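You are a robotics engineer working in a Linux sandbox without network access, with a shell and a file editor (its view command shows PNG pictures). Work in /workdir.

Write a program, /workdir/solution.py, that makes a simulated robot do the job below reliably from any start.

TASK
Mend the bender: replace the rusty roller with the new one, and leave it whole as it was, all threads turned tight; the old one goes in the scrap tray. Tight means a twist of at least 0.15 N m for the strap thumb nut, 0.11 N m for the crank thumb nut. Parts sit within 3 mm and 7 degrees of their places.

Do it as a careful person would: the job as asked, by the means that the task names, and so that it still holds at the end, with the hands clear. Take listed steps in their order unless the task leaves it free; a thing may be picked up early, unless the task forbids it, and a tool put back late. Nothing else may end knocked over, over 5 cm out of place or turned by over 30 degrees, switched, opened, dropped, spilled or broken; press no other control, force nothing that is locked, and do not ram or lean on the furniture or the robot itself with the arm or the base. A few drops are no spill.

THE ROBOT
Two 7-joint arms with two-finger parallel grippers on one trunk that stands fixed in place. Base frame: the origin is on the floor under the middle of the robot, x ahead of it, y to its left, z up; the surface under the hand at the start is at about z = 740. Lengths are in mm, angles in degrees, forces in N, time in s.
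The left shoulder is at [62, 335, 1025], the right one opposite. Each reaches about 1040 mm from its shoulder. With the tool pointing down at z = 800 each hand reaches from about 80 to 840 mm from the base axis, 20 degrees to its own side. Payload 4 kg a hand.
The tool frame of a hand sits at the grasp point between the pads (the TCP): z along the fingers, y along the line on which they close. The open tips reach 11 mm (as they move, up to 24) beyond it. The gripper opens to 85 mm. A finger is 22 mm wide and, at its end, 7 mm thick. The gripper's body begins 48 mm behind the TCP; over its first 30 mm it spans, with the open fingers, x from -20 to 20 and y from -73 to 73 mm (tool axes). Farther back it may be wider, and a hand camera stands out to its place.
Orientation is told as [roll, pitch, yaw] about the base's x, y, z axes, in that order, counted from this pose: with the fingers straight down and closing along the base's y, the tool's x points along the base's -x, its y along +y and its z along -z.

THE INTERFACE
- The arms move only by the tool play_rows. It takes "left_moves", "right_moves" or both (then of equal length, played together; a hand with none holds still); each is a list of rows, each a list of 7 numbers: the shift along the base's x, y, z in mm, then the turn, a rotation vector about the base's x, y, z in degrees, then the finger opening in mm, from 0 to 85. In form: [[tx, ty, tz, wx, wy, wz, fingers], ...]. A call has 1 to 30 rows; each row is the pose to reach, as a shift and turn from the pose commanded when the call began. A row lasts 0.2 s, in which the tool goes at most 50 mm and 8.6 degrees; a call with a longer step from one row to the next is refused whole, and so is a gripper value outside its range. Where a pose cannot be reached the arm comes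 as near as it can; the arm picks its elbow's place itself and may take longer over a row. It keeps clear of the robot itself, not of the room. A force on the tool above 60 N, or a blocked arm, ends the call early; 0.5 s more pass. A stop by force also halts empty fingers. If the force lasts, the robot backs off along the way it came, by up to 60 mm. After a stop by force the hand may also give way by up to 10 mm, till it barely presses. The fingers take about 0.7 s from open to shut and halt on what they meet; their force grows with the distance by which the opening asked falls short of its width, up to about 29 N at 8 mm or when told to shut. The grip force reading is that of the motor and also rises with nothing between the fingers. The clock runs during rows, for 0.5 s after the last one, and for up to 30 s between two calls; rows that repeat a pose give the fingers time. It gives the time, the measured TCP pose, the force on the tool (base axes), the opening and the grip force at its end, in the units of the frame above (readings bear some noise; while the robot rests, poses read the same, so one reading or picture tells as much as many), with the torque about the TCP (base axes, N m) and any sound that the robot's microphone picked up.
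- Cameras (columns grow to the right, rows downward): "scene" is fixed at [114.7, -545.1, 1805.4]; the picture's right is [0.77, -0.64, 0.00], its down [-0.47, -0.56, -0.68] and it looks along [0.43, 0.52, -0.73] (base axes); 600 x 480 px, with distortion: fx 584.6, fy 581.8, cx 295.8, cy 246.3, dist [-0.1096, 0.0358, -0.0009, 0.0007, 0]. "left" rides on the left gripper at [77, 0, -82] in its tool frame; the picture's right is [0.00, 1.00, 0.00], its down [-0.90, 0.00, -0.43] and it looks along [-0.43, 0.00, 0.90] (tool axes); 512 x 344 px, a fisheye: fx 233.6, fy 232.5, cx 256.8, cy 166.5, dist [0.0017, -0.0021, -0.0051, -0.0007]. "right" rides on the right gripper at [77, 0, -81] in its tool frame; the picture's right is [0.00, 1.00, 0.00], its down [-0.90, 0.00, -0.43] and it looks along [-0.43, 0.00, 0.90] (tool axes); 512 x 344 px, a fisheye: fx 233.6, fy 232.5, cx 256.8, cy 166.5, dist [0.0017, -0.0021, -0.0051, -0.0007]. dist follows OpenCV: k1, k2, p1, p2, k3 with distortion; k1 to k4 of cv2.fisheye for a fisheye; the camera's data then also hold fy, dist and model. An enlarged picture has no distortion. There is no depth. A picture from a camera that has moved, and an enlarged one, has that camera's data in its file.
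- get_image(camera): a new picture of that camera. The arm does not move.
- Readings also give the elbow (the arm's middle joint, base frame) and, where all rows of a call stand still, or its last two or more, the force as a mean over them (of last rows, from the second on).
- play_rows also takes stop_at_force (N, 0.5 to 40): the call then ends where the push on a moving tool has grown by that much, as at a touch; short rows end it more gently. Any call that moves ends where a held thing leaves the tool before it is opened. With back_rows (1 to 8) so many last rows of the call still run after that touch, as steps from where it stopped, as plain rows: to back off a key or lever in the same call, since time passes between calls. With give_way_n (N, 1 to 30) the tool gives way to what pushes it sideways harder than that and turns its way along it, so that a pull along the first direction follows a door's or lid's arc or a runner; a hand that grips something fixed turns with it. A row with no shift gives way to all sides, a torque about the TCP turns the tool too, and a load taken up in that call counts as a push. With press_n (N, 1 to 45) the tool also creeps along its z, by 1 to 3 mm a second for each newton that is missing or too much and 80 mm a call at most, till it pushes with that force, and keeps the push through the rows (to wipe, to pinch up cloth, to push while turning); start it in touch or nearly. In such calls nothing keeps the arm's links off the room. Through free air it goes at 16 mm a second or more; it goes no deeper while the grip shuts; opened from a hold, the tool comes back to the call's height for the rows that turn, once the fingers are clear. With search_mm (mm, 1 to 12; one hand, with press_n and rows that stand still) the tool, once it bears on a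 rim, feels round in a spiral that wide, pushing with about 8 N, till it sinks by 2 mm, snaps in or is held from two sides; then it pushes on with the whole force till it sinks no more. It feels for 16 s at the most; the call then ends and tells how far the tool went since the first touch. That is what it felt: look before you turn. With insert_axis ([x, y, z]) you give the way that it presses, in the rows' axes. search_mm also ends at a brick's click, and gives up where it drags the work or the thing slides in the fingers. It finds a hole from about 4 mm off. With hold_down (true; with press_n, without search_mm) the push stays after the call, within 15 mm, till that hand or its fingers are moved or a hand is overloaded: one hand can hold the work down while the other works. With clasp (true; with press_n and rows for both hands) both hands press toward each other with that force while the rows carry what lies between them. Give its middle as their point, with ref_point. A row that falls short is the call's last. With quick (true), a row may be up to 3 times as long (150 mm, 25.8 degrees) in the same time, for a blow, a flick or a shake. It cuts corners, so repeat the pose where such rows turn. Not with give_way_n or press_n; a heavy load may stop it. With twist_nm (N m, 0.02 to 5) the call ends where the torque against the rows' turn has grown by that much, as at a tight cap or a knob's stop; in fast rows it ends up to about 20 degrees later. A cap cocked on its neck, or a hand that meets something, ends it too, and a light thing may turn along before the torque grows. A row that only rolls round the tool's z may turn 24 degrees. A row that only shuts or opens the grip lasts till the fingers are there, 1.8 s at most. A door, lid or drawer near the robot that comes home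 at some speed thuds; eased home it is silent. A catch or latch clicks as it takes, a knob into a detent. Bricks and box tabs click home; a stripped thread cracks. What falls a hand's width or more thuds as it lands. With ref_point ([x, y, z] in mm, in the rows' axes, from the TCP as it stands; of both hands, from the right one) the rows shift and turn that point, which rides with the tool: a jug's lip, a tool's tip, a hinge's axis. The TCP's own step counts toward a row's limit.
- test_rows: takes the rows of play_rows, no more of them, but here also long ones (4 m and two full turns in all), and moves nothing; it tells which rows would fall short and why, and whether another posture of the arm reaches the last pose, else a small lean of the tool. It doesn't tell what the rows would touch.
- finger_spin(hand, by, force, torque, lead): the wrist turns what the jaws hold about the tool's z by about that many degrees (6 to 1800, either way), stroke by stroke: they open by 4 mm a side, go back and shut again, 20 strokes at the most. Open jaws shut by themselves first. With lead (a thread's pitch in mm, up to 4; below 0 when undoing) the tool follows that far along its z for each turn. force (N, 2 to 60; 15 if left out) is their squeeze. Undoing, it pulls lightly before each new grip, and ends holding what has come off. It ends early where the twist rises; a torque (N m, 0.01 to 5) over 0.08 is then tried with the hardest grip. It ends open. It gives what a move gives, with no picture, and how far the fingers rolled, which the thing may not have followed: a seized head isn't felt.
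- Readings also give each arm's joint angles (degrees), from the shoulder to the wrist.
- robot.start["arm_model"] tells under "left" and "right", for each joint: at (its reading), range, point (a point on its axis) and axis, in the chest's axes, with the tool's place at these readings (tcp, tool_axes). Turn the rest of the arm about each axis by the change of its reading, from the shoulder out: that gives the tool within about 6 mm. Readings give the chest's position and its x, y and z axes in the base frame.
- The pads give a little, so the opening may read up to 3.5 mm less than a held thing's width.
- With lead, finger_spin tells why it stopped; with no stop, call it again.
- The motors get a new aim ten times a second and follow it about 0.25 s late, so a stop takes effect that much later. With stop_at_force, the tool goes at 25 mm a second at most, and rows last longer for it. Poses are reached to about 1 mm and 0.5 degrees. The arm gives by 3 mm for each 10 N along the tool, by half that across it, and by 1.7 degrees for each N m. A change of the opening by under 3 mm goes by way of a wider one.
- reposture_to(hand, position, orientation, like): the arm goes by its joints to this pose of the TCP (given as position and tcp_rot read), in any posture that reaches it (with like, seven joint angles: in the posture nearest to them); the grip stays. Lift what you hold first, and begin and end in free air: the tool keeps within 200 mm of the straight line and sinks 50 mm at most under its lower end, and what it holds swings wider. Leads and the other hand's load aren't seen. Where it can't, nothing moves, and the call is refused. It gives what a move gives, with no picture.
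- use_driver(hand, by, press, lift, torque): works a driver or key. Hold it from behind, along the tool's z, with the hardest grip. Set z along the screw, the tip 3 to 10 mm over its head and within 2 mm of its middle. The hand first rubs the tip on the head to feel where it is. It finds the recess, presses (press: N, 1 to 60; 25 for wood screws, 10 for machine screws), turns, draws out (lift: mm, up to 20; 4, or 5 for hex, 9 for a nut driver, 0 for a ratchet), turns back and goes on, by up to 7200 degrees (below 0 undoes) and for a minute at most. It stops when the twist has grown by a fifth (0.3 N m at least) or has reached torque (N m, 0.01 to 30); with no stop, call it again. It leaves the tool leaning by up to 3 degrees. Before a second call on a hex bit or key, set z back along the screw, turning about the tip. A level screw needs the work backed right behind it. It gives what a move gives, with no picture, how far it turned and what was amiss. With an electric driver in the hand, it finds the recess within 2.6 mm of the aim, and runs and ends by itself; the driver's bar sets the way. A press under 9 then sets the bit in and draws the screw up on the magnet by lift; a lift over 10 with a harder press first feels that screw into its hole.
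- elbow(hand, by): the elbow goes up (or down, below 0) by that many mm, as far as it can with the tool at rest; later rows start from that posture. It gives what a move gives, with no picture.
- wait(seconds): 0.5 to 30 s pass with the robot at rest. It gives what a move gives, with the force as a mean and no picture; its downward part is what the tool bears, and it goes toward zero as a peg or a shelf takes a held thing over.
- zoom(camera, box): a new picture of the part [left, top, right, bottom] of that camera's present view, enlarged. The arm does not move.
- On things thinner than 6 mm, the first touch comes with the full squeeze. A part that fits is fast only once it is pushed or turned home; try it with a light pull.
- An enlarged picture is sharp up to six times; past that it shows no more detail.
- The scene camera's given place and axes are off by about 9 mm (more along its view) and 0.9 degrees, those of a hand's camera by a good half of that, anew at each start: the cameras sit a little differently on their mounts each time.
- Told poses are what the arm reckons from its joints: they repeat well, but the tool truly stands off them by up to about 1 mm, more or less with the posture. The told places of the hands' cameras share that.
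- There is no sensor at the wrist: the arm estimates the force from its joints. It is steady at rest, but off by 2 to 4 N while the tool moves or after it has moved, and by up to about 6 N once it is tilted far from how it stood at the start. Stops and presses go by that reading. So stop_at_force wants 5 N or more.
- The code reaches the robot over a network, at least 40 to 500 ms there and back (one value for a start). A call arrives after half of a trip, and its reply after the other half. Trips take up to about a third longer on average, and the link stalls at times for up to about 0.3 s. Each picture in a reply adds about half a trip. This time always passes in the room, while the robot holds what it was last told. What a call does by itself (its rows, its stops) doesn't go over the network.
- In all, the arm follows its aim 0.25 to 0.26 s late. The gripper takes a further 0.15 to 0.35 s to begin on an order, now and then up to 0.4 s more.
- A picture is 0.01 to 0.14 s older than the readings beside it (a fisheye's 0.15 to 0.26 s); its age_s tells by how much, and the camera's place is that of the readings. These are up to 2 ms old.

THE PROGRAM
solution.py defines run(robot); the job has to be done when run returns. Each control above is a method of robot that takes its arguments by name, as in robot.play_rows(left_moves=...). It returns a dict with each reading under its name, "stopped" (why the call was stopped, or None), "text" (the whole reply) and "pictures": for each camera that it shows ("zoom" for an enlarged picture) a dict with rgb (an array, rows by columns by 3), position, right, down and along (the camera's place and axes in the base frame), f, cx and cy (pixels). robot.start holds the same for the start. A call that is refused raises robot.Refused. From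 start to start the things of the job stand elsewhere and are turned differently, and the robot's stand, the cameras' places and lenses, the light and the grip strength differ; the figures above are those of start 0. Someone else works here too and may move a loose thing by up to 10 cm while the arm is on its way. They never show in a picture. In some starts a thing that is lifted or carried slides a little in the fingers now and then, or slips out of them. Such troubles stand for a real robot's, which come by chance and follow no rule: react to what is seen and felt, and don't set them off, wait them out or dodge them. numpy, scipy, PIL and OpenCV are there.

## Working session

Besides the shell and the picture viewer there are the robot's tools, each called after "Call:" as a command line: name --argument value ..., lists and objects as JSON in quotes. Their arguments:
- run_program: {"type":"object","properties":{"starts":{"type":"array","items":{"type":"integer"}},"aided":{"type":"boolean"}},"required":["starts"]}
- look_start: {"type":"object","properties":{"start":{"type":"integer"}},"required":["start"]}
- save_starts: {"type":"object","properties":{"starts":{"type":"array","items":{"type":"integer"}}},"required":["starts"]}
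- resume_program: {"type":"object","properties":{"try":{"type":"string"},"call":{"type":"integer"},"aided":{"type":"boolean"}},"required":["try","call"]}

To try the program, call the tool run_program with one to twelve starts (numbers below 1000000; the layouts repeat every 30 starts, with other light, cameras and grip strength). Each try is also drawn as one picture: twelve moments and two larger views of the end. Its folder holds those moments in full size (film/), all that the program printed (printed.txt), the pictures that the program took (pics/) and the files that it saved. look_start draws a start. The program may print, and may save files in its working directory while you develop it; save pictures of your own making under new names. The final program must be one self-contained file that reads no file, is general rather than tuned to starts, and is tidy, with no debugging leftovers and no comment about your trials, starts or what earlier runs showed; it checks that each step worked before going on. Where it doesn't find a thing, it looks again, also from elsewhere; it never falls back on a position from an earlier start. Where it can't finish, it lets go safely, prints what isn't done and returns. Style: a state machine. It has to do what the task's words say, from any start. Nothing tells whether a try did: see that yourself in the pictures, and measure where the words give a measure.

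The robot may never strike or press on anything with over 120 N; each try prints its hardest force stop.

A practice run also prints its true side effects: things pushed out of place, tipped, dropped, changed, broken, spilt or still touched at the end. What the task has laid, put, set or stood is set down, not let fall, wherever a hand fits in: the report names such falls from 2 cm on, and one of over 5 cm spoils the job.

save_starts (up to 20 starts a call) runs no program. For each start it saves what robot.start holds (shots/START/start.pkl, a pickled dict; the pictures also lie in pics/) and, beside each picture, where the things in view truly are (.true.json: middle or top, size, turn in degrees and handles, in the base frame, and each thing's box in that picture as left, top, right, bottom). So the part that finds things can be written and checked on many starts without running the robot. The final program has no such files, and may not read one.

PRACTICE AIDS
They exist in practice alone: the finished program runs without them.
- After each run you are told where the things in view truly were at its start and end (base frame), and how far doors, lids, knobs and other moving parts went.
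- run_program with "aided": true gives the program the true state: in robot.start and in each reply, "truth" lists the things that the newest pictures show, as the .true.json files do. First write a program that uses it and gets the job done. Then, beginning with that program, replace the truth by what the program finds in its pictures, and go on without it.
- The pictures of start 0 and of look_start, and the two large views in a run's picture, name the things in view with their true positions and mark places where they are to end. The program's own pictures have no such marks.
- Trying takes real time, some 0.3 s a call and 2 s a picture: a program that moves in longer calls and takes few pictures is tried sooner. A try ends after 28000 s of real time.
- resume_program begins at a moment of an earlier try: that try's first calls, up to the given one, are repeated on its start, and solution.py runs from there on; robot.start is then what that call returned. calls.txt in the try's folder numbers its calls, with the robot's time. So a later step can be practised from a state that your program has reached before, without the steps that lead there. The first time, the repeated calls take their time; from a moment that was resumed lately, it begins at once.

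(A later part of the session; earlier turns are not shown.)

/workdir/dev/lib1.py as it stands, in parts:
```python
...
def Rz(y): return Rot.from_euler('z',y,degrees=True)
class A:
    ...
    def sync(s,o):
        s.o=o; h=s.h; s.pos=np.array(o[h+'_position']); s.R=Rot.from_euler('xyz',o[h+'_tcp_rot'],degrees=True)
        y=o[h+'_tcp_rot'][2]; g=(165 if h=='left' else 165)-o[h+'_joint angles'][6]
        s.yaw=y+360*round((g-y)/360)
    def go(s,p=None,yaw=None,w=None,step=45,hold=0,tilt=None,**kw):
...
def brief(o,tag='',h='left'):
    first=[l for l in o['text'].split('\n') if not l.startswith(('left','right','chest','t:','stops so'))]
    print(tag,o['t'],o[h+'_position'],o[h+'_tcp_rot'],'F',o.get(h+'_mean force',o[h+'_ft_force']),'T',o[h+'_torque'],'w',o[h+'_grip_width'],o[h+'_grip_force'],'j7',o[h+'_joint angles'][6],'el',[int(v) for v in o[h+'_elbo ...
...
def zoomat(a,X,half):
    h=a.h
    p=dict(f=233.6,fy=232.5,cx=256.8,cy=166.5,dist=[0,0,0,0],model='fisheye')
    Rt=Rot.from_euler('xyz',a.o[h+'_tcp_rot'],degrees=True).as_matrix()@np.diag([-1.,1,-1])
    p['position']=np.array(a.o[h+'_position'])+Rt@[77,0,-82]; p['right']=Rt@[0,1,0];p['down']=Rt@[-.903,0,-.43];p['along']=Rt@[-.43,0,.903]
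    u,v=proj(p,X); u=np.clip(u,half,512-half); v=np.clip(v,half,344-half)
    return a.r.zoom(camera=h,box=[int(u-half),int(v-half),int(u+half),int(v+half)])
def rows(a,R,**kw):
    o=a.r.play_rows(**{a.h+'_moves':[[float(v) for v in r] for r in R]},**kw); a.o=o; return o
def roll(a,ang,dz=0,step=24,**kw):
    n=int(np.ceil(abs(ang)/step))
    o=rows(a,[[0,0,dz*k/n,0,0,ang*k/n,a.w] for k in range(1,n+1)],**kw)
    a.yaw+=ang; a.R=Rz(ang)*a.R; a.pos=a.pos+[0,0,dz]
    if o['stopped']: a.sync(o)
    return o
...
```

View /workdir/dev/a.png

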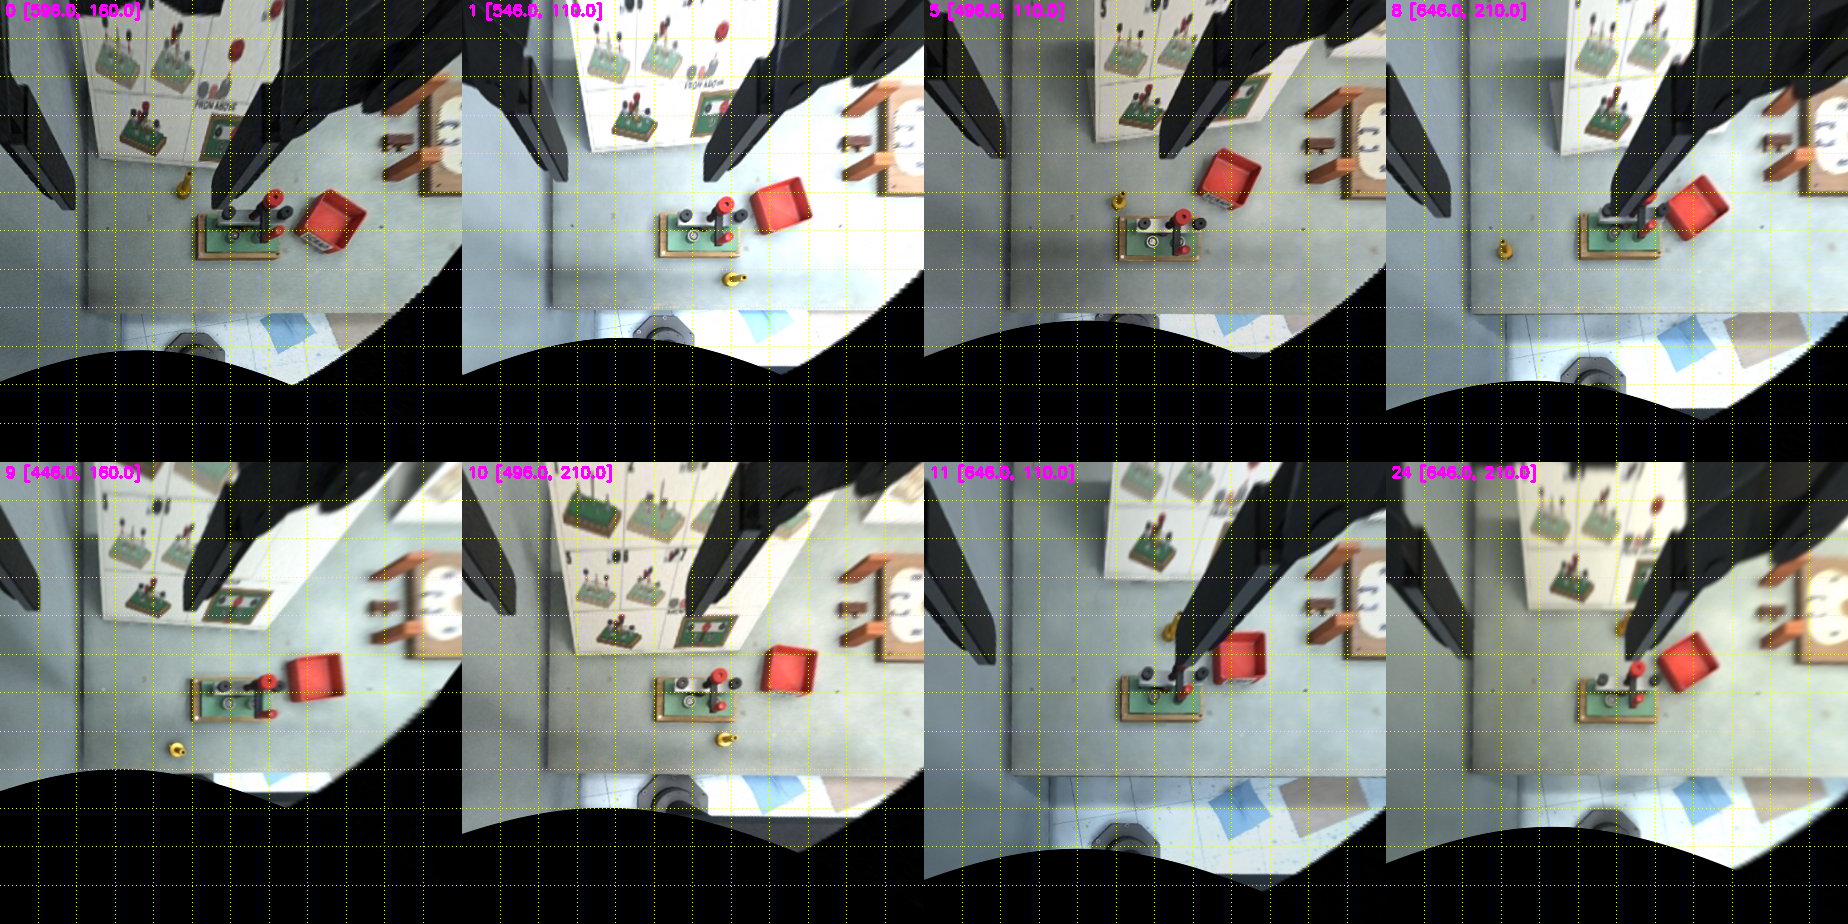

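```bash
cd /workdir; cat > dev/mech.py <<'E'
import pickle
TIP=23.8
LOG=[]
def run(robot):
    try: job(robot)
    finally: pickle.dump(LOG,open('log.pkl','wb'))
def job(robot):
    a=A(robot); r=A(robot,'right')
    K={}
    def note(o):
        nn=[]
        for t in o.get('truth',[]):
            if t['name']=='strap thumb nut': nn.append(t)
            else: K[t['name']]=t
        if nn: K['nuts']=nn
    note(robot.start)
    def snap(tag,X=None,half=50):
        o=robot.get_image(camera='left') if X is None else zoomat(a,X,half)
        note(o); p=list(o['pictures'].values())[0]
        LOG.append(dict(tag=tag,pic=p,truth=o['truth'],o={k:v for k,v in a.o.items() if k.startswith('left')}))
        return o
    def find(name,near,tag='',o=None):
        o=o or snap('wide '+name)
        ts=[t for t in o['truth'] if t['name']==name]
        t=min(ts,key=lambda t:np.linalg.norm(np.array(t['centre'][:2])-near[:2]))
        print('   ',tag,name,t['centre'],t['yaw'],t['tilt'],t['foot_top_z']); return t
    def nat(p): return 180+np.degrees(np.arctan2(p[1]-335,p[0]-62))
    def posture(p):
        y=nat(p)
        o=robot.reposture_to(hand='left',position=[float(v) for v in p],orientation=[0,0,y],like=[180-y,40,0,80,0,60,0]); a.sync(o); a.R=Rz(y); a.yaw=y; a.pos=np.array(p,float)
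    def over(p,zc,yaw=None):
        yaw=nat(p) if yaw is None else yaw
        a.go([p[0]+77*np.cos(np.radians(yaw)),p[1]+77*np.sin(np.radians(yaw)),zc-82],yaw,hold=1)
    def up(z=925): return a.go([a.pos[0],a.pos[1],z])
    def inhand(tag,name):
        o=snap('hand '+tag,np.array(a.o['left_position'])+[0,0,-15],60); t=find(name,a.pos,'inhand '+tag,o)
        print('      rel',(np.array(t['centre'])-a.o['left_position']).round(1),a.o['left_grip_width'])
    def lower(z,tag,fast=8):
        if a.pos[2]>z+fast: a.go([a.pos[0],a.pos[1],z+fast],step=30)
        o=a.go([a.pos[0],a.pos[1],z-3],step=2,stop_at_force=5)
        print(tag,'want',z,'got',o['left_position'],o['left_ft_force'],bool(o['stopped'])); return o
    def insert(z0,z,tag):
        a.go([a.pos[0],a.pos[1],z0],step=30,hold=1)
        o=a.go([a.pos[0],a.pos[1],z-3],step=4,stop_at_force=6)
        print(tag,'want',z,'got',o['left_position'],o['left_ft_force'],bool(o['stopped']))
        if o['left_position'][2]>z+2:
            o=rows(a,[[0,0,0,0,0,0,0]]*2,press_n=8,search_mm=4); brief(o,'search'); a.sync(o)
            o=a.go([a.pos[0],a.pos[1],z-3],step=4,stop_at_force=6); brief(o,'again')
        return o
    SP=250
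    def undo(p,z,d,pitch,name):
        posture([p[0],p[1],925]); y=a.yaw-70
        a.go([p[0],p[1],z+30],y,d+12); o=a.go([p[0],p[1],z],step=5,stop_at_force=8); brief(o,'at nut')
        a.go(w=0)
        for i in range(14):
            o=roll(a,SP,dz=pitch*SP/360); z0=o['left_position'][2]
            o=a.go(a.pos+[0,0,3.5]); z1=o['left_position'][2]
            if i==0: brief(o,'pull')
            if z1-z0>2: print(name,'off after',i+1,'z',z0,o['t']); break
            n=11;w=d+8
            o=rows(a,[[0,0,-3.5,0,0,0,0],[0,0,-3.5,0,0,0,w]]+[[0,0,-3.5,0,0,-SP*k/n,w] for k in range(1,n+1)]+[[0,0,-3.5,0,0,-SP,0]])
            a.yaw-=SP; a.R=Rz(-SP)*a.R; a.pos=a.pos+[0,0,-3.5]
            if o['stopped']: brief(o,'STOP'); a.sync(o)
        inhand('off',name)
        a.go(a.pos+[0,0,15],step=5,stop_at_force=10); up()
    def doup(p,z,d,pitch,name,ztouch):
        a.go([p[0],p[1],925],nat(p)+180); inhand('before',name)
        insert(ztouch+10,ztouch,name)
        inhand('touch',name)
        for i in range(13):
            o=roll(a,-SP,dz=-pitch*SP/360-(1.0 if i==0 else 0),twist_nm=0.35)
            if o['stopped']: brief(o,f'twist {i}'); break
            n=11;w=d+8
            o=rows(a,[[0,0,0,0,0,0,w]]+[[0,0,0,0,0,SP*k/n,w] for k in range(1,n+1)]+[[0,0,0,0,0,SP,0]])
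            a.yaw+=SP; a.R=Rz(SP)*a.R
            if o['stopped']: brief(o,'STOP'); a.sync(o)
        tz=[]
        for i in range(6):
            o=roll(a,-8); tz.append(o['left_torque'][2])
        brief(o,'slip'); o=a.go(w=d+10); print(tz,o['left_torque'][2]); up()
        find(name,p,'done')
    def put(p,z,yaw,w,name):
        a.go([p[0],p[1],925],yaw); inhand('carried',name)
        lower(z,'put '+name); a.go(w=w); up(900)
    def look(name,p,zc,half,yaw=None):
        over(p,zc,yaw); t=find(name,np.array(p)); 
        if np.linalg.norm(np.array(t['centre'][:2])-p[:2])>15: print('MOVED',name); p=t['centre']; over(p,zc,yaw)
        snap('top '+name,t['centre'],half); return t
    def pick(p,z,yaw,w,name):
        a.go([p[0],p[1],a.pos[2]],yaw,w); a.go([p[0],p[1],z+25]); o=a.go([p[0],p[1],z],step=5,stop_at_force=8)
        if o['stopped']: brief(o,'STOP pick')
        a.go(w=0); inhand('picked',name)
    c=np.array(K['rusty roller']['centre'])
    r.go([350,-340,1100],r.yaw+(-40 if robot.start['right_joint angles'][6]>0 else 40))
    posture([c[0]-40,c[1]+40,1060]); snap('overview')
    o=robot.zoom(camera='scene',box=[0,0,600,480]); note(o)
    for dy in (-60,30,120):
        over(c,1010,nat(c)+dy); snap('cal wide'); snap('cal',c+[0,0,20],100)
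    nr=np.array(K['new roller']['centre'][:2])
    cand=[c[:2]+v for v in ([0,160],[-80,160],[80,160],[0,240],[-80,240],[80,240],[-150,160],[-150,240],[-150,80],[-150,0])]
    cand=[q for q in cand if np.linalg.norm(q-nr)>75]
    sc=[c[:2]+v for v in ([-140,-20],[-140,60],[-140,150],[-140,-80],[80,180])]
    ps=[q for q in sc if np.abs(q-nr)[0]>65 or np.abs(q-nr)[1]>115][0]
    cand=[q for q in cand if np.abs(q-ps)[0]>55 or np.abs(q-ps)[1]>110]
    cc=[c[:2]+v for v in ([-20,160],[-20,240],[80,200])]
    pc=[q for q in cc if np.abs(q-nr)[0]>85 or np.abs(q-nr)[1]>60][0]
    cand=[q for q in cand if np.abs(q-pc)[0]>75 or np.abs(q-pc)[1]>60]
    while len(cand)<3: cand.append(c[:2]+[90,70-80*len(cand)])
    pr,p1,p2=cand[:3]
    print('spots',pr,p1,p2,pc,ps)
    undo(c,865,30,1.25,'crank thumb nut'); put(pr,767,nat(pr),42,'crank thumb nut')
    t=look('bender crank',c+[-30,0,0],1010,80,180); cy=t['yaw']%360
    u=np.array([np.cos(np.radians(cy)),np.sin(np.radians(cy))])
    pick(c[:2]+30*u,849.5,cy,34,'bender crank')
    o=a.go(a.pos+[0,0,35],step=5,stop_at_force=10); brief(o,'lift crank'); up()
    put(pc,766,180,34,'bender crank')
    for s,q in ((1,p1),(-1,p2)):
        undo(c+[0,58*s,0],828.5,25,1.0,'strap thumb nut'); put(q,766.5,nat(q),37,'strap thumb nut')
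    posture([c[0],c[1],925]); look('top strap',c,1010,110,180)
    pick(c,819,90,46,'top strap')
    o=a.go(a.pos+[0,0,62],step=5,stop_at_force=12); brief(o,'lift strap'); up()
    put(ps,765,90,46,'top strap')
    t=look('rusty roller',c,1010,50)
    pick(c,826,nat(c),34,'rusty roller')
    o=a.go(a.pos+[0,0,84],step=5,stop_at_force=12); brief(o,'lift roller'); up(930)
    snap('tray'); tp=np.array(K['tray']['top'][:2]); v=np.array([62,335])-tp; tp=tp+v/np.linalg.norm(v)*15
    print(robot.test_rows(left_moves=[[*map(float,tp-a.pos[:2]),-130,0,0,0,0]])['text'][:300])
    put(tp,798,nat(tp),34,'rusty roller'); up(); snap('tray done')
    over(c,1000); snap('bare',c,110); over(c,1000,180); snap('bare wide')
    t=look('new roller',np.array(K['new roller']['centre']),980,50)
    pick(t['centre'],794,nat(t['centre']),40,'new roller'); up(930)
    a.go([c[0],c[1],930],nat(c)); inhand('before','new roller'); insert(912,826,'roller'); inhand('seated','new roller'); a.go(w=34); up()
    t=look('top strap',ps,960,110,180)
    pick(t['centre'],765,t['yaw']%180,46,'top strap'); up()
    a.go([c[0],c[1],925],90); inhand('before','top strap'); insert(882,819,'strap'); inhand('seated','top strap'); a.go(w=46); up()
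    for s,q in ((1,p1),(-1,p2)):
        posture([q[0],q[1],925])
        t=look('strap thumb nut',q,960,50)
        pick(t['centre'],766.5,nat(q),40,'strap thumb nut'); up()
        doup(c+[0,58*s,0],828.5,25,1.0,'strap thumb nut',835)
    posture([pc[0],pc[1],925])
    t=look('bender crank',pc,960,80,180)
    pick(t['centre'],766,t['yaw']%360,34,'bender crank'); up()
    cy=183; u=np.array([np.cos(np.radians(cy)),np.sin(np.radians(cy))])
    a.go([*(c[:2]+30*u),925],cy); inhand('before','bender crank'); insert(882,849.5,'crank'); inhand('seated','bender crank'); a.go(w=34); up()
    t=look('crank thumb nut',pr,960,50)
    pick(t['centre'],767,nat(pr),44,'crank thumb nut'); up()
    doup(c,865,30,1.25,'crank thumb nut',873)
    over(c,1010,180); snap('end',c,100); find('bender crank',c)
E
cat dev/lib1.py dev/mech.py > solution.py
```

```text
(no output)
```

Call:
run_program --starts '[1,4,5,9]' --aided true

```text
start 1: the program ran to its end; ended at 842 s after 363 calls; force stops 0; side effects: none; picture: runs/012_start1/film.png
truly, at the start (base frame, mm): guide roller middle [514.0, 140.0, 780.0], turned -90.0 degrees; guide roller middle [514.0, 80.0, 780.0], turned -90.0 degrees; new roller middle [417.0, 27.0, 766.0], turned 1.0 degrees; top strap middle [546.0, 110.0, 798.0], turned -90.0 degrees; bender crank middle [516.0, 110.0, 843.0], turned 180.0 degrees; strap thumb nut middle [546.0, 168.0, 809.0], turned -90.0 degrees; strap thumb nut middle [546.0, 52.0, 809.0], turned -90.0 degrees; crank thumb nut middle [546.0, 110.0, 846.0], turned -90.0 degrees; rusty roller middle [546.0, 110.0, 798.0], turned -90.0 degrees; tray top [598.0, -91.0, 744.0], turned -71.0 degrees; scrap tray middle [598.0, -91.0, 755.0], turned -71.0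 degrees; ukulele neck block middle [688.0, -290.0, 766.0], turned -90.0 degrees
truly, at the end (base frame, mm): guide roller middle [514.0, 140.0, 780.0], turned -90.0 degrees; guide roller middle [514.0, 80.0, 780.0], turned -90.0 degrees; new roller middle [354.0, 65.0, 766.0], turned -26.0 degrees; top strap middle [546.0, 111.0, 798.0], turned -90.0 degrees; bender crank middle [516.0, 108.0, 821.0], turned -176.0 degrees; strap thumb nut middle [546.0, 168.0, 809.0], turned -61.0 degrees; strap thumb nut middle [546.0, 52.0, 809.0], turned -66.0 degrees; crank thumb nut middle [546.0, 110.0, 846.0], turned -2.0 degrees; rusty roller middle [587.0, -82.0, 770.0], turned -106.0 degrees; tray top [598.0, -91.0, 744.0], turned -71.0 degrees; scrap tray middle [598.0, -91.0, 755.0], turned -71.0 degrees; leaflet middle [859.0, 183.0, 873.0], turned -84.0 degrees
09.0] -61.0 0 [802.0, 817.0]
     strap thumb nut [466.0, 350.0, 747.0] -156.0 0 [740.0, 755.0]
    inhand picked strap thumb nut [466.0, 350.0, 747.0] -156.0 0 [740.0, 755.0]
      rel [ -0.1  -0.2 -19.5] 23.2
    inhand before strap thumb nut [546.0, 52.0, 906.0] -8.0 0 [898.0, 913.0]
      rel [  0.2  -0.4 -18.3] 23.2
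strap thumb nut want 835 got [545.8, 52.1, 834.5] [-0.8, -1.2, 0.6] True
    inhand touch strap thumb nut [546.0, 52.0, 815.0] -8.0 0 [808.0, 823.0]
      rel [  0.2  -0.1 -19.5] 23.2
twist 8 703.5 [545.9, 52.1, 827.1] [-0.1, -0.1, 116.1] F [-1.3, -0.1, 1.5] T [0.06, 0.02, -0.38] w 22.8 43.3 j7 12.8 el [379, 267, 1292] ['stopped in row 10 (left hand): the torque grew by the amount asked; the commanded pose is now the measured one']
slip 708.5 [545.9, 52.1, 826.9] [-0.2, 0.1, 69.2] F [-1.9, -0.7, -0.6] T [0.09, -0.45, 0.1] w 24.7 44.8 j7 53.8 el [396, 292, 1275] 
[0.52, 0.49, 0.61, 0.55, 0.57, 0.1] -0.2
    done strap thumb nut [546.0, 52.0, 809.0] -66.0 0 [802.0, 817.0]
     bender crank [526.0, 269.0, 759.0] -180.0 3 [737.0, 781.0]
    inhand picked bender crank [526.0, 269.0, 759.0] -180.0 3 [737.0, 781.0]
      rel [-0.1 -0.1 -7. ] 14.1
    inhand before bender crank [516.0, 108.0, 918.0] -177.0 3 [896.0, 940.0]
      rel [ 0.2 -0.7 -6.9] 14.1
crank want 849.5 got [516.1, 108.5, 846.4] [-0.9, -1.3, 1.1] False
    inhand seated bender crank [516.0, 109.0, 839.0] -177.0 3 [817.0, 862.0]
      rel [-0.1  0.5 -7.4] 14.1
     crank thumb nut [626.0, 270.0, 747.0] -162.0 0 [740.0, 755.0]
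    inhand picked crank thumb nut [626.0, 270.0, 747.0] -162.0 0 [740.0, 755.0]
      rel [  0.2  -0.2 -20.6] 28.1
    inhand before crank thumb nut [545.0, 110.0, 905.0] -1.0 0 [898.0, 913.0]
      rel [ -0.8  -0.3 -20.3] 28.1
crank thumb nut want 873 got [546.4, 109.9, 873.3] [0.1, 0.3, 1.4] True
    inhand touch crank thumb nut [546.0, 110.0, 853.0] -1.0 0 [846.0, 861.0]
      rel [ -0.4   0.1 -20.3] 28.1
twist 8 831.5 [546.6, 109.5, 865.3] [0.1, 0.1, 154.3] F [-0.5, -1.2, -1.3] T [0.06, 0.07, 0.07] w 28.1 43.7 j7 -13.8 el [342, 286, 1333] ['stopped in row 9 (left hand): the torque grew by the amount asked; the commanded pose is now the measured one']
slip 836.5 [545.9, 109.7, 865.0] [-0.1, 0.3, 108.3] F [-1.1, -2.3, 0.4] T [0.04, 0.07, 0.94] w 28.1 43.6 j7 25.6 el [356, 314, 1323] 
[0.72, 0.62, 0.46, 0.34, -0.1, 0.94] -0.04
    done crank thumb nut [546.0, 110.0, 846.0] -2.0 0 [838.0, 853.0]
     bender crank [516.0, 108.0, 821.0] -176.0 4 [798.0, 844.0]

start 4: the program ran to its end; ended at 854 s after 369 calls; force stops 0; side effects: none; picture: runs/012_start4/film.png
truly, at the start (base frame, mm): guide roller middle [514.0, 190.0, 780.0], turned -90.0 degrees; guide roller middle [514.0, 130.0, 780.0], turned -90.0 degrees; new roller middle [621.0, 337.0, 766.0], turned -89.0 degrees; top strap middle [546.0, 160.0, 798.0], turned -90.0 degrees; bender crank middle [516.0, 160.0, 843.0], turned 180.0 degrees; strap thumb nut middle [546.0, 218.0, 809.0], turned -90.0 degrees; strap thumb nut middle [546.0, 102.0, 809.0], turned -90.0 degrees; crank thumb nut middle [546.0, 160.0, 846.0], turned -90.0 degrees; rusty roller middle [546.0, 160.0, 798.0], turned -90.0 degrees; tray top [606.0, -75.0, 744.0], turned -74.0 degrees; scrap tray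 middle [606.0, -75.0, 755.0], turned -74.0 degrees
truly, at the end (base frame, mm): guide roller middle [514.0, 190.0, 780.0], turned -90.0 degrees; guide roller middle [514.0, 130.0, 780.0], turned -90.0 degrees; new roller middle [546.0, 160.0, 798.0], turned -109.0 degrees; top strap middle [546.0, 161.0, 798.0], turned -91.0 degrees; bender crank middle [516.0, 161.0, 843.0], turned 178.0 degrees; strap thumb nut middle [546.0, 218.0, 809.0], turned -45.0 degrees; strap thumb nut middle [546.0, 102.0, 809.0], turned -54.0 degrees; crank thumb nut middle [546.0, 160.0, 846.0], turned -30.0 degrees; rusty roller middle [595.0, -66.0, 770.0], turned -106.0 degrees; tray top [606.0, -75.0, 744.0], turned -74.0 degrees; scrap tray middle [606.0, -75.0, 755.0], turned -74.0 degrees; leaflet middle [848.0, 141.0, 873.0], turned -92.0 degrees
0, 320.0, 759.0] -180.0 3 [737.0, 781.0]
      rel [ 0.3  0.  -7.2] 14.0
    inhand before bender crank [516.0, 158.0, 914.0] -177.0 6 [890.0, 939.0]
      rel [ -0.5  -0.6 -10.6] 14.0
crank want 849.5 got [516.9, 158.0, 876.9] [1.7, -0.2, 2.7] True
search 733.5 [514.9, 158.2, 861.8] [0.0, 0.7, -176.5] F [0.0, -0.68, 8.35] T [0.55, 0.25, 0.01] w 14.0 39.5 j7 -31.2 el [296, 276, 1368] ['the left tool went since the first touch: [-1.5, 0.1, -14.6]', 'stopped in row 2 (left hand): it sank and bears again, or is held from two sides; the commanded pose is now the measured one']
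again 734.7 [514.9, 158.2, 861.7] [0.0, 0.5, -176.5] F [0.7, -0.8, 3.9] T [0.37, 0.29, -0.02] w 14.0 39.8 j7 -31.0 el [297, 277, 1368] ["stopped in row 3 (left hand): the force on the tool changed by as much as was asked; the commanded pose now lies on the row's line, as far along as the tool got"]
    inhand seated bender crank [515.0, 158.0, 851.0] -176.0 7 [826.0, 876.0]
      rel [  0.1  -0.2 -10.7] 14.0
     crank thumb nut [547.0, 400.0, 747.0] -168.0 0 [740.0, 755.0]
    inhand picked crank thumb nut [547.0, 400.0, 748.0] -168.0 1 [740.0, 755.0]
      rel [  0.5   0.2 -19.4] 29.9
    inhand before crank thumb nut [547.0, 160.0, 905.0] -15.0 1 [897.0, 913.0]
      rel [  0.7   0.1 -19.7] 29.9
crank thumb nut want 873 got [545.5, 160.1, 875.2] [-1.1, -0.8, 2.3] True
search 761.8 [544.4, 160.0, 872.8] [0.2, -1.1, -19.5] F [-1.36, -0.92, 9.77] T [0.21, 0.16, -0.03] w 29.6 40.0 j7 -163.4 el [276, 180, 1354] ['the left tool went since the first touch: [-1.8, 0.2, -2.4]', 'stopped in row 2 (left hand): it sank and bears again, or is held from two sides; the commanded pose is now the measured one']
again 762.6 [544.8, 160.1, 872.6] [0.0, 0.1, -19.5] F [0.4, -0.7, 5.5] T [0.36, -0.06, 0.0] w 29.6 39.1 j7 -163.5 el [281, 179, 1350] 
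    inhand touch crank thumb nut [546.0, 160.0, 853.0] -14.0 0 [846.0, 861.0]
      rel [  1.2  -0.1 -19.6] 29.6
twist 8 843.2 [544.9, 160.9, 861.7] [-0.1, 0.4, 126.8] F [2.0, 0.5, 1.5] T [0.31, 0.36, -0.09] w 28.1 39.4 j7 8.4 el [353, 358, 1326] ['stopped in row 10 (left hand): the torque grew by the amount asked; the commanded pose is now the measured one']
slip 848.0 [545.7, 161.5, 861.6] [-0.3, 0.4, 80.7] F [3.1, -0.3, 2.5] T [0.26, 0.16, 0.71] w 28.1 40.0 j7 48.0 el [370, 390, 1303] 
[0.79, 0.53, 0.39, 0.14, -0.05, 0.71] 0.12
    done crank thumb nut [546.0, 160.0, 846.0] -30.0 0 [838.0, 853.0]
     bender crank [516.0, 161.0, 843.0] 178.0 1 [823.0, 864.0]

start 5: the program ran to its end; ended at 802 s after 349 calls; force stops 0; side effects: none; picture: runs/012_start5/film.png
truly, at the start (base frame, mm): guide roller middle [463.0, 140.0, 780.0], turned -90.0 degrees; guide roller middle [463.0, 80.0, 780.0], turned -90.0 degrees; new roller middle [570.0, 209.0, 766.0], turned -7.0 degrees; top strap middle [496.0, 110.0, 798.0], turned -90.0 degrees; bender crank middle [466.0, 110.0, 843.0], turned 180.0 degrees; strap thumb nut middle [496.0, 168.0, 809.0], turned -90.0 degrees; strap thumb nut middle [496.0, 52.0, 809.0], turned -90.0 degrees; crank thumb nut middle [496.0, 110.0, 846.0], turned -90.0 degrees; rusty roller middle [496.0, 110.0, 798.0], turned -90.0 degrees; tray top [623.0, -56.0, 744.0], turned -115.0 degrees; scrap tray middle [623.0, -56.0, 755.0], turned -115.0 degrees; ukulele neck block middle [638.0, -290.0, 766.0], turned -90.0 degrees
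truly, at the end (base frame, mm): guide roller middle [463.0, 140.0, 780.0], turned -90.0 degrees; guide roller middle [463.0, 80.0, 780.0], turned -90.0 degrees; new roller middle [496.0, 110.0, 798.0], turned -20.0 degrees; top strap middle [496.0, 110.0, 798.0], turned -90.0 degrees; bender crank middle [466.0, 110.0, 842.0], turned 180.0 degrees; strap thumb nut middle [496.0, 168.0, 809.0], turned -63.0 degrees; strap thumb nut middle [496.0, 52.0, 809.0], turned -53.0 degrees; crank thumb nut middle [709.0, -10.0, 747.0], turned 29.0 degrees; rusty roller middle [610.0, -47.0, 770.0], turned -102.0 degrees; tray top [623.0, -56.0, 744.0], turned -115.0 degrees; scrap tray middle [623.0, -56.0, 755.0], turned -115.0 degrees; leaflet middle [847.0, 74.0, 873.0], turned -82.0 degrees; ukulele neck block middle [638.0, -290.0, 766.0], turned -90.0 degrees
835 got [496.8, 51.7, 834.1] [-0.1, -1.6, 2.1] True
    inhand touch strap thumb nut [496.0, 52.0, 815.0] -10.0 0 [808.0, 823.0]
      rel [ -0.8   0.3 -19.1] 23.2
twist 8 708.8 [496.0, 51.4, 827.0] [-0.5, -0.3, 105.2] F [0.2, -2.7, 3.0] T [0.14, 0.08, -0.01] w 23.2 34.9 j7 13.0 el [370, 284, 1305] ['stopped in row 11 (left hand): the torque grew by the amount asked; the commanded pose is now the measured one']
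slip 714.3 [496.1, 52.1, 826.7] [-0.3, 0.0, 58.3] F [0.2, -0.7, 2.0] T [0.06, 0.01, 0.33] w 23.2 34.3 j7 54.2 el [391, 312, 1283] 
[0.36, 0.27, 0.2, 0.05, -0.05, 0.33] -0.02
    done strap thumb nut [496.0, 52.0, 809.0] -53.0 0 [802.0, 817.0]
     bender crank [476.0, 270.0, 759.0] -180.0 3 [737.0, 781.0]
    inhand picked bender crank [476.0, 270.0, 759.0] -180.0 3 [737.0, 781.0]
      rel [ 0.1 -0.4 -7. ] 14.1
    inhand before bender crank [466.0, 108.0, 918.0] -177.0 3 [896.0, 941.0]
      rel [-0.1 -0.5 -6.7] 14.1
crank want 849.5 got [465.9, 108.5, 873.8] [-0.6, 1.4, 1.2] True
search 755.1 [465.1, 110.7, 849.1] [1.0, 0.9, -179.9] F [-0.98, -0.06, 7.97] T [-0.03, -0.32, -0.27] w 14.1 34.9 j7 -39.0 el [286, 265, 1372] ['the left tool went since the first touch: [-0.3, 2.3, -0.4]']
again 756.0 [465.2, 110.2, 849.3] [-0.1, 0.4, -179.9] F [-7.1, -0.7, 13.1] T [-0.34, -0.47, -0.18] w 14.1 35.4 j7 -39.6 el [288, 261, 1371] 
    inhand seated bender crank [466.0, 110.0, 842.0] 180.0 4 [820.0, 865.0]
      rel [ 0.8 -0.2 -7.3] 14.1
     crank thumb nut [496.0, 350.0, 747.0] -175.0 0 [740.0, 755.0]
    inhand picked crank thumb nut [494.0, 353.0, 748.0] -175.0 0 [740.0, 755.0]
      rel [ -3.7  -0.2 -15.6] 29.6
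    inhand before crank thumb nut [501.0, 112.0, 905.0] -24.0 1 [897.0, 913.0]
      rel [  3.1  -1.4 -15.9] 29.6
crank thumb nut want 873 got [498.8, 113.8, 872.6] [2.4, 1.3, 1.3] True
    inhand touch crank thumb nut [501.0, 112.0, 856.0] -24.0 0 [849.0, 864.0]
      rel [  2.2  -1.8 -16.6] 29.6
twist 1 790.5 [498.5, 113.3, 872.7] [-0.6, 0.1, -73.0] F [0.4, 1.1, 0.9] T [-0.13, -0.09, -0.02] w 0.0 28.8 j7 -106.6 el [233, 118, 1345] ['stopped in row 4 (left hand): the held thing left the tool; the commanded pose is now the measured one']
slip 796.0 [498.5, 113.3, 872.7] [-0.6, -0.3, -121.0] F [-0.3, 0.9, -0.3] T [-0.09, -0.1, 0.03] w 0.0 27.6 j7 -66.6 el [245, 154, 1358] 
[0.02, 0.01, 0.01, 0.14, -0.12, 0.03] 0.02
    done crank thumb nut [709.0, -10.0, 747.0] 29.0 180 [740.0, 755.0]
     bender crank [466.0, 110.0, 842.0] 180.0 4 [819.0, 865.0]

start 9: the program ran to its end; ended at 824 s after 365 calls; force stops 0; side effects: none; picture: runs/012_start9/film.png
truly, at the start (base frame, mm): guide roller middle [414.0, 190.0, 780.0], turned -90.0 degrees; guide roller middle [414.0, 130.0, 780.0], turned -90.0 degrees; new roller middle [302.0, 299.0, 766.0], turned 144.0 degrees; top strap middle [446.0, 160.0, 798.0], turned -90.0 degrees; bender crank middle [416.0, 160.0, 843.0], turned 180.0 degrees; strap thumb nut middle [446.0, 218.0, 809.0], turned -90.0 degrees; strap thumb nut middle [446.0, 102.0, 809.0], turned -90.0 degrees; crank thumb nut middle [446.0, 160.0, 846.0], turned -90.0 degrees; rusty roller middle [446.0, 160.0, 798.0], turned -90.0 degrees; tray top [480.0, -50.0, 744.0], turned -83.0 degrees; scrap tray middle [480.0, -50.0, 755.0], turned -83.0 degrees; leaflet middle [719.0, 269.0, 873.0], turned -94.0 degrees
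truly, at the end (base frame, mm): guide roller middle [414.0, 190.0, 780.0], turned -90.0 degrees; guide roller middle [414.0, 130.0, 780.0], turned -90.0 degrees; new roller middle [446.0, 160.0, 798.0], turned 132.0 degrees; top strap middle [447.0, 160.0, 798.0], turned -90.0 degrees; bender crank middle [417.0, 160.0, 844.0], turned 179.0 degrees; strap thumb nut middle [446.0, 218.0, 809.0], turned -76.0 degrees; strap thumb nut middle [446.0, 102.0, 809.0], turned -56.0 degrees; crank thumb nut middle [446.0, 160.0, 846.0], turned -22.0 degrees; rusty roller middle [469.0, -40.0, 770.0], turned -109.0 degrees; tray top [480.0, -50.0, 744.0], turned -83.0 degrees; scrap tray middle [480.0, -50.0, 755.0], turned -83.0 degrees; leaflet middle [719.0, 269.0, 873.0], turned -94.0 degrees; ukulele neck block middle [588.0, -240.0, 766.0], turned -90.0 degrees
809.0] -76.0 0 [802.0, 817.0]
     strap thumb nut [366.0, 400.0, 747.0] -144.0 0 [740.0, 755.0]
    inhand picked strap thumb nut [366.0, 400.0, 747.0] -144.0 0 [740.0, 755.0]
      rel [  0.4   0.3 -19.3] 23.2
    inhand before strap thumb nut [446.0, 102.0, 906.0] -8.0 0 [899.0, 914.0]
      rel [  0.   -0.1 -19. ] 23.2
strap thumb nut want 835 got [445.7, 102.2, 834.3] [0.9, 0.5, 1.8] True
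    inhand touch strap thumb nut [446.0, 102.0, 815.0] -8.0 0 [808.0, 823.0]
      rel [  0.3  -0.2 -19.3] 23.2
twist 8 691.1 [446.0, 102.3, 827.0] [-0.2, 0.0, 122.4] F [0.6, 0.6, -1.3] T [-0.2, 0.36, -0.06] w 22.9 43.3 j7 1.2 el [323, 295, 1352] ['stopped in row 10 (left hand): the torque grew by the amount asked; the commanded pose is now the measured one']
slip 696.0 [445.9, 102.0, 826.9] [-0.2, 0.2, 75.1] F [-0.6, -0.3, -0.3] T [0.02, 0.1, 0.27] w 24.9 43.1 j7 40.0 el [346, 327, 1333] 
[0.58, 0.46, 0.64, 0.48, 0.34, 0.27] 0.09
    done strap thumb nut [446.0, 102.0, 809.0] -56.0 0 [802.0, 817.0]
     bender crank [426.0, 320.0, 759.0] -180.0 3 [737.0, 781.0]
    inhand picked bender crank [426.0, 320.0, 759.0] 180.0 3 [737.0, 781.0]
      rel [-0.4 -0.2 -6.8] 13.9
    inhand before bender crank [415.0, 158.0, 918.0] -177.0 3 [896.0, 940.0]
      rel [-0.3 -0.2 -6.5] 13.9
crank want 849.5 got [416.1, 158.4, 849.5] [0.3, -0.1, 1.3] True
    inhand seated bender crank [416.0, 158.0, 843.0] -177.0 3 [821.0, 865.0]
      rel [-0.1 -0.4 -6.5] 13.9
     crank thumb nut [526.0, 319.0, 747.0] -179.0 0 [740.0, 755.0]
    inhand picked crank thumb nut [526.0, 319.0, 748.0] -179.0 1 [740.0, 756.0]
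      rel [  0.4   0.2 -19.2] 29.9
    inhand before crank thumb nut [446.0, 160.0, 906.0] -22.0 1 [898.0, 914.0]
      rel [  0.   -0.2 -19.5] 29.9
crank thumb nut want 873 got [446.2, 160.0, 872.8] [0.6, 0.7, 0.8] True
    inhand touch crank thumb nut [446.0, 160.0, 853.0] -22.0 0 [846.0, 861.0]
      rel [ -0.2   0.  -19.8] 29.9
twist 8 811.0 [445.9, 160.1, 863.3] [-0.2, 0.3, 156.3] F [0.9, -0.5, 1.2] T [-0.02, 0.15, -0.08] w 29.6 42.8 j7 -27.0 el [293, 350, 1374] ['stopped in row 9 (left hand): the torque grew by the amount asked; the commanded pose is now the measured one']
slip 817.5 [446.0, 159.3, 863.2] [-0.2, 0.2, 109.1] F [-0.6, 0.0, -0.6] T [-0.05, 0.11, 0.34] w 29.9 42.9 j7 11.5 el [318, 384, 1353] 
[0.23, 0.06, 0.6, 0.75, 0.54, 0.34] 0.1
    done crank thumb nut [446.0, 160.0, 846.0] -22.0 0 [838.0, 853.0]
     bender crank [417.0, 160.0, 844.0] 179.0 1 [823.0, 864.0]
```

```bash
cd /workdir; for s in 1 4 5; do echo == $s; grep -v '^     [a-z]' runs/012_start$s/printed.txt | paste -sd'\n' | sed -e 's/stopped in row//; s/; the commanded pose.*//' | awk '/inhand/{printf "%s", $0; getline; print $0; next}{print}' | cut -c1-190 | head -$([ $s = 1 ] && echo 48 || echo 0); done; grep -h -E "MOVED|STOP|leant" runs/012*/printed.txt | cut -c1-250; for s in 4 5 9; do echo == $s; grep -A1 inhand runs/012_start$s/printed.txt | grep -v '^--' | paste - - | awk '{$1="";print}' | sed -e 's/\[[0-9.]*, [0-9.]*, [0-9.]*\]//; s/\[[0-9.]*, [0-9.]*\]//' | tr -s ' ' | paste - - - | head -$([ $s = 9 ] && echo 0 || echo 20); done
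```

```text
== 1
spots [626. 270.] [546. 350.] [466. 350.] [526. 270.] [406. 170.]
at nut 32.2 [546.0, 109.9, 864.6] [-0.2, -0.2, 85.3] F [-0.6, -1.8, 0.6] T [0.41, 0.0, -0.25] w 42.6 0.1 j7 59.4 el [330, 268, 1341] 
pull 39.2 [545.7, 110.2, 865.9] [-0.1, -0.1, -25.0] F [1.1, 0.9, -9.0] T [-0.43, -0.05, 0.02] w 29.6 44.1 j7 -137.1 el [250, 19, 1237] 
crank thumb nut off after 9 z 874.0 125.0
    inhand off crank thumb nut [546.0, 109.0, 858.0] -1.0 0 [850.0, 865.0]      rel [  0.   -0.6 -18.5] 28.1
    inhand carried crank thumb nut [626.0, 270.0, 907.0] -162.0 0 [899.0, 914.0]      rel [ -0.4   0.4 -18.9] 28.1
put crank thumb nut want 767 got [626.5, 270.2, 766.5] [-0.9, -1.9, 3.1] False
    inhand picked bender crank [516.0, 109.0, 843.0] -177.0 3 [820.0, 865.0]      rel [ 0.2  0.3 -6.7] 14.1
lift crank 150.0 [515.8, 107.7, 885.2] [-0.2, -0.1, -177.0] F [-1.0, -2.0, -1.9] T [0.08, -0.2, -0.03] w 14.1 43.6 j7 -4.8 el [239, 121, 1342] 
    inhand carried bender crank [525.0, 270.0, 915.0] -180.0 7 [891.0, 940.0]      rel [  0.    0.2 -10.8] 14.1
put bender crank want 766 got [525.8, 269.3, 771.8] [-0.5, -1.4, 1.0] True
at nut 165.6 [545.7, 167.5, 828.7] [0.1, -0.1, 91.0] F [-1.0, -1.2, 0.4] T [-0.17, -0.03, 0.04] w 36.9 0.2 j7 55.6 el [345, 307, 1333] 
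pull 171.8 [545.4, 168.3, 829.5] [-0.1, 0.0, -18.7] F [-1.6, 1.9, -5.8] T [-0.25, -0.07, -0.13] w 24.7 43.6 j7 -136.2 el [277, 47, 1250] 
strap thumb nut off after 9 z 834.8 255.9
    inhand off strap thumb nut [547.0, 167.0, 820.0] -5.0 0 [812.0, 827.0]      rel [  1.   -0.5 -18.7] 24.3
    inhand carried strap thumb nut [545.0, 350.0, 906.0] -164.0 0 [899.0, 914.0]      rel [ -1.2   0.2 -19. ] 24.3
put strap thumb nut want 766.5 got [546.4, 350.4, 766.8] [-1.3, -0.7, 0.6] True
at nut 276.3 [546.2, 51.8, 828.3] [0.1, 0.1, 79.8] F [-0.7, -2.0, 0.0] T [0.09, -0.1, -0.13] w 36.9 0.0 j7 59.8 el [350, 226, 1311] 
pull 282.6 [545.4, 52.4, 829.1] [0.2, 0.0, -30.1] F [-2.4, 0.7, -5.0] T [0.32, 0.06, -0.02] w 24.3 43.9 j7 -136.7 el [241, -17, 1181] 
strap thumb nut off after 9 z 835.3 369.9
    inhand off strap thumb nut [546.0, 52.0, 818.0] -1.0 0 [811.0, 826.0]      rel [  0.1   0.5 -20.1] 23.9
    inhand carried strap thumb nut [466.0, 350.0, 906.0] -156.0 0 [898.0, 913.0]      rel [  0.   -0.3 -19.4] 23.2
put strap thumb nut want 766.5 got [466.0, 350.3, 767.1] [-1.1, -1.1, 1.4] True
    inhand picked top strap [546.0, 110.0, 798.0] -90.0 0 [794.0, 802.0]      rel [  0.5   0.2 -20.5] 30.0
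lift strap 398.7 [545.7, 110.2, 880.8] [-0.1, -0.1, 90.1] F [-1.3, -1.0, -2.2] T [0.05, -0.11, -0.21] w 30.0 43.9 j7 56.6 el [321, 263, 1348] 
    inhand carried top strap [405.0, 170.0, 905.0] -90.0 0 [900.0, 909.0]      rel [ -0.3  -0.3 -20.4] 30.0
put top strap want 765 got [406.2, 169.7, 765.1] [-0.5, -0.9, 2.4] True
    inhand picked rusty roller [546.0, 110.0, 798.0] -91.0 0 [772.0, 824.0]      rel [  0.9  -0.4 -28. ] 14.4
lift roller 419.9 [546.2, 110.3, 910.4] [0.3, 0.0, 155.0] F [-1.1, -0.7, -2.4] T [0.17, -0.15, -0.04] w 14.4 43.7 j7 -0.6 el [297, 240, 1361] 
every row is in reach
    inhand carried rusty roller [586.0, -82.0, 893.0] -106.0 0 [867.0, 919.0]      rel [  0.4  -1.1 -30.8] 14.4
put rusty roller want 798 got [586.0, -81.7, 801.4] [-0.7, -0.5, 0.4] True
    inhand picked new roller [417.0, 27.0, 766.0] 1.0 0 [740.0, 792.0]      rel [ -0.1  -0.1 -27.8] 15.6
    inhand before new roller [354.0, 65.0, 766.0] -26.0 0 [740.0, 792.0]      rel [-192.7  -45.3 -164.1] 0.0
roller want 826 got [546.0, 110.4, 872.5] [-1.6, -0.5, 1.7] True
search 466.7 [543.6, 110.7, 872.7] [0.3, 0.7, 154.9] F [1.63, -2.1, 8.03] T [-0.04, 0.17, -0.07] w 0.0 35.7 j7 -1.3 el [307, 238, 1352] ['the left tool went since the first touch: [-2.5, 0.3
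again 467.8 [543.5, 110.6, 872.8] [0.3, 0.8, 154.9] F [0.6, -0.6, 0.5] T [0.15, 0.14, 0.0] w 0.0 35.9 j7 -1.3 el [307, 238, 1353] [" 2 (left hand): the force on the tool changed by as much a
    inhand seated new roller [354.0, 65.0, 766.0] -26.0 0 [740.0, 792.0]      rel [-189.5  -45.6 -106.8] 0.0
    inhand picked top strap [406.0, 170.0, 744.0] -90.0 0 [740.0, 748.0]      rel [  0.3   0.2 -20.5] 30.0
    inhand before top strap [546.0, 111.0, 904.0] -90.0 0 [900.0, 908.0]      rel [  0.1   1.1 -20.1] 30.0
strap want 819 got [546.4, 110.1, 818.7] [-1.7, -0.3, 0.1] True
    inhand seated top strap [546.0, 111.0, 798.0] -90.0 0 [794.0, 802.0]      rel [ -0.4   0.9 -20.7] 30.0
    inhand picked strap thumb nut [546.0, 350.0, 748.0] -164.0 1 [740.0, 755.0]      rel [ -0.2  -0.1 -18. ] 23.9
    inhand before strap thumb nut [546.0, 167.0, 907.0] -5.0 1 [899.0, 914.0]      rel [  0.2  -0.2 -18.2] 23.9
strap thumb nut want 835 got [545.9, 168.1, 833.7] [0.1, -1.4, 1.7] True
    inhand touch strap thumb nut [546.0, 168.0, 815.0] -4.0 0 [808.0, 823.0]      rel [  0.1  -0.1 -18.7] 23.9
twist 8 592.0 [545.7, 168.4, 826.8] [0.2, 0.1, 138.5] F [-1.4, -0.8, 0.1] T [0.13, -0.19, -0.34] w 24.7 43.7 j7 4.7 el [351, 324, 1328] [' 10 (left hand): the torque grew by the amount asked
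slip 597.7 [545.8, 169.2, 826.8] [-0.1, 0.0, 92.1] F [-1.4, 3.6, 1.7] T [-0.16, -0.46, 0.56] w 23.6 43.4 j7 43.3 el [364, 355, 1314] 
== 4
== 5
== 4
 off crank thumb nut -15.0 0 rel [ 0.2 0.2 -19.6] 29.9	 carried crank thumb nut -167.0 0 rel [ 0.7 0.8 -19.4] 29.9	 picked bender crank -176.0 2 rel [ 0. -0.4 -6.3] 14.0
 carried bender crank -180.0 3 rel [-0.5 1.3 -6.1] 14.0	 off strap thumb nut -6.0 0 rel [ 0.8 0.5 -18.3] 24.7	 carried strap thumb nut -162.0 0 rel [ 0.3 0.5 -18.7] 24.7
 off strap thumb nut -1.0 0 rel [ 0.7 0.7 -18.8] 23.1	 carried strap thumb nut -160.0 0 rel [ 0.5 0.7 -15.9] 22.9	 picked top strap -90.0 1 rel [ 0.4 -0.5 -20.7] 29.9
 carried top strap -90.0 1 rel [ 0.2 -1.1 -20.9] 29.9	 picked rusty roller -89.0 0 rel [ 0.4 0. -28.6] 14.3	 carried rusty roller [594.0, -66.0, 896.0] -106.0 0 rel [ 0.6 -0.2 -28.5] 14.3
 picked new roller -89.0 0 rel [ 0.8 0.1 -27.3] 15.6	 before new roller -109.0 0 rel [ 0.9 -1. -28.1] 15.6	 seated new roller -109.0 0 rel [ 0.7 0.3 -27.7] 15.6
 picked top strap -90.0 0 rel [ 0.6 -0.2 -20.4] 29.9	 before top strap -90.0 0 rel [ 1. -0.4 -20.4] 29.9	 seated top strap -90.0 0 rel [ 0.7 -0.7 -20.6] 29.9
 picked strap thumb nut -163.0 1 rel [ -0.3 -0.1 -18.8] 24.7	 before strap thumb nut 11.0 1 rel [ 2.1 -0.2 -18.4] 23.1	 touch strap thumb nut 11.0 0 rel [ 2. -0.1 -18.3] 23.1
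 picked strap thumb nut -160.0 1 rel [ -0.3 0.3 -18.6] 23.1	 before strap thumb nut -3.0 1 rel [ 1.4 -0.6 -19. ] 23.1	 touch strap thumb nut -2.0 0 rel [ 1.5 -0.6 -18.8] 23.1
 picked bender crank -180.0 3 rel [ 0.3 0. -7.2] 14.0	 before bender crank -177.0 6 rel [ -0.5 -0.6 -10.6] 14.0	 seated bender crank -176.0 7 rel [ 0.1 -0.2 -10.7] 14.0
 picked crank thumb nut -168.0 1 rel [ 0.5 0.2 -19.4] 29.9	 before crank thumb nut -15.0 1 rel [ 0.7 0.1 -19.7] 29.9	 touch crank thumb nut -14.0 0 rel [ 1.2 -0.1 -19.6] 29.6
== 5
 off crank thumb nut -25.0 0 rel [ 0.3 0.6 -20.3] 30.0	 carried crank thumb nut -175.0 0 rel [ 0. -0.1 -20. ] 30.0	 picked bender crank -177.0 3 rel [-0.4 0.4 -6.6] 14.1
 carried bender crank -180.0 3 rel [-0.1 0.2 -7. ] 14.1	 off strap thumb nut -18.0 0 rel [ -0.1 0.1 -18.9] 24.9	 carried strap thumb nut -174.0 0 rel [ 0.9 0.2 -19.2] 24.9
 off strap thumb nut -10.0 0 rel [ -0.2 -0.2 -19.2] 23.2	 carried strap thumb nut -155.0 0 rel [ 0.3 -0.6 -19.1] 23.2	 picked top strap -90.0 1 rel [ -0.2 -0.2 -20.7] 30.0
 carried top strap -90.0 1 rel [ 0.4 -0.4 -20.7] 30.0	 picked rusty roller -95.0 0 rel [ -0.1 -0.5 -27.8] 14.4	 carried rusty roller [611.0, -47.0, 897.0] -102.0 0 rel [ -0.2 0.4 -27.6] 14.4
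 picked new roller -7.0 0 rel [ -0.2 -0.3 -28. ] 15.6	 before new roller -20.0 0 rel [ 0.1 1.1 -28.1] 15.6	 seated new roller -20.0 0 rel [ -0.4 0.3 -27.9] 15.2
 picked top strap -90.0 0 rel [ 0.2 -0.3 -21.1] 30.0	 before top strap -90.0 0 rel [ 0.2 0.3 -21.1] 30.0	 seated top strap -90.0 0 rel [ 0.5 0.1 -21.1] 30.0
 picked strap thumb nut -174.0 0 rel [ 0.3 0.2 -19.4] 24.9	 before strap thumb nut -18.0 0 rel [ -0.1 0.2 -19.6] 24.9	 touch strap thumb nut -18.0 0 rel [ -0.1 0. -20.1] 24.9
 picked strap thumb nut -155.0 0 rel [ 1.1 0.3 -18.3] 23.2	 before strap thumb nut -11.0 0 rel [ -1. 0.9 -18.2] 23.2	 touch strap thumb nut -10.0 0 rel [ -0.8 0.3 -19.1] 23.2
 picked bender crank -180.0 3 rel [ 0.1 -0.4 -7. ] 14.1	 before bender crank -177.0 3 rel [-0.1 -0.5 -6.7] 14.1	 seated bender crank 180.0 4 rel [ 0.8 -0.2 -7.3] 14.1
 picked crank thumb nut -175.0 0 rel [ -3.7 -0.2 -15.6] 29.6	 before crank thumb nut -24.0 1 rel [ 3.1 -1.4 -15.9] 29.6	 touch crank thumb nut -24.0 0 rel [ 2.2 -1.8 -16.6] 29.6
== 9
```

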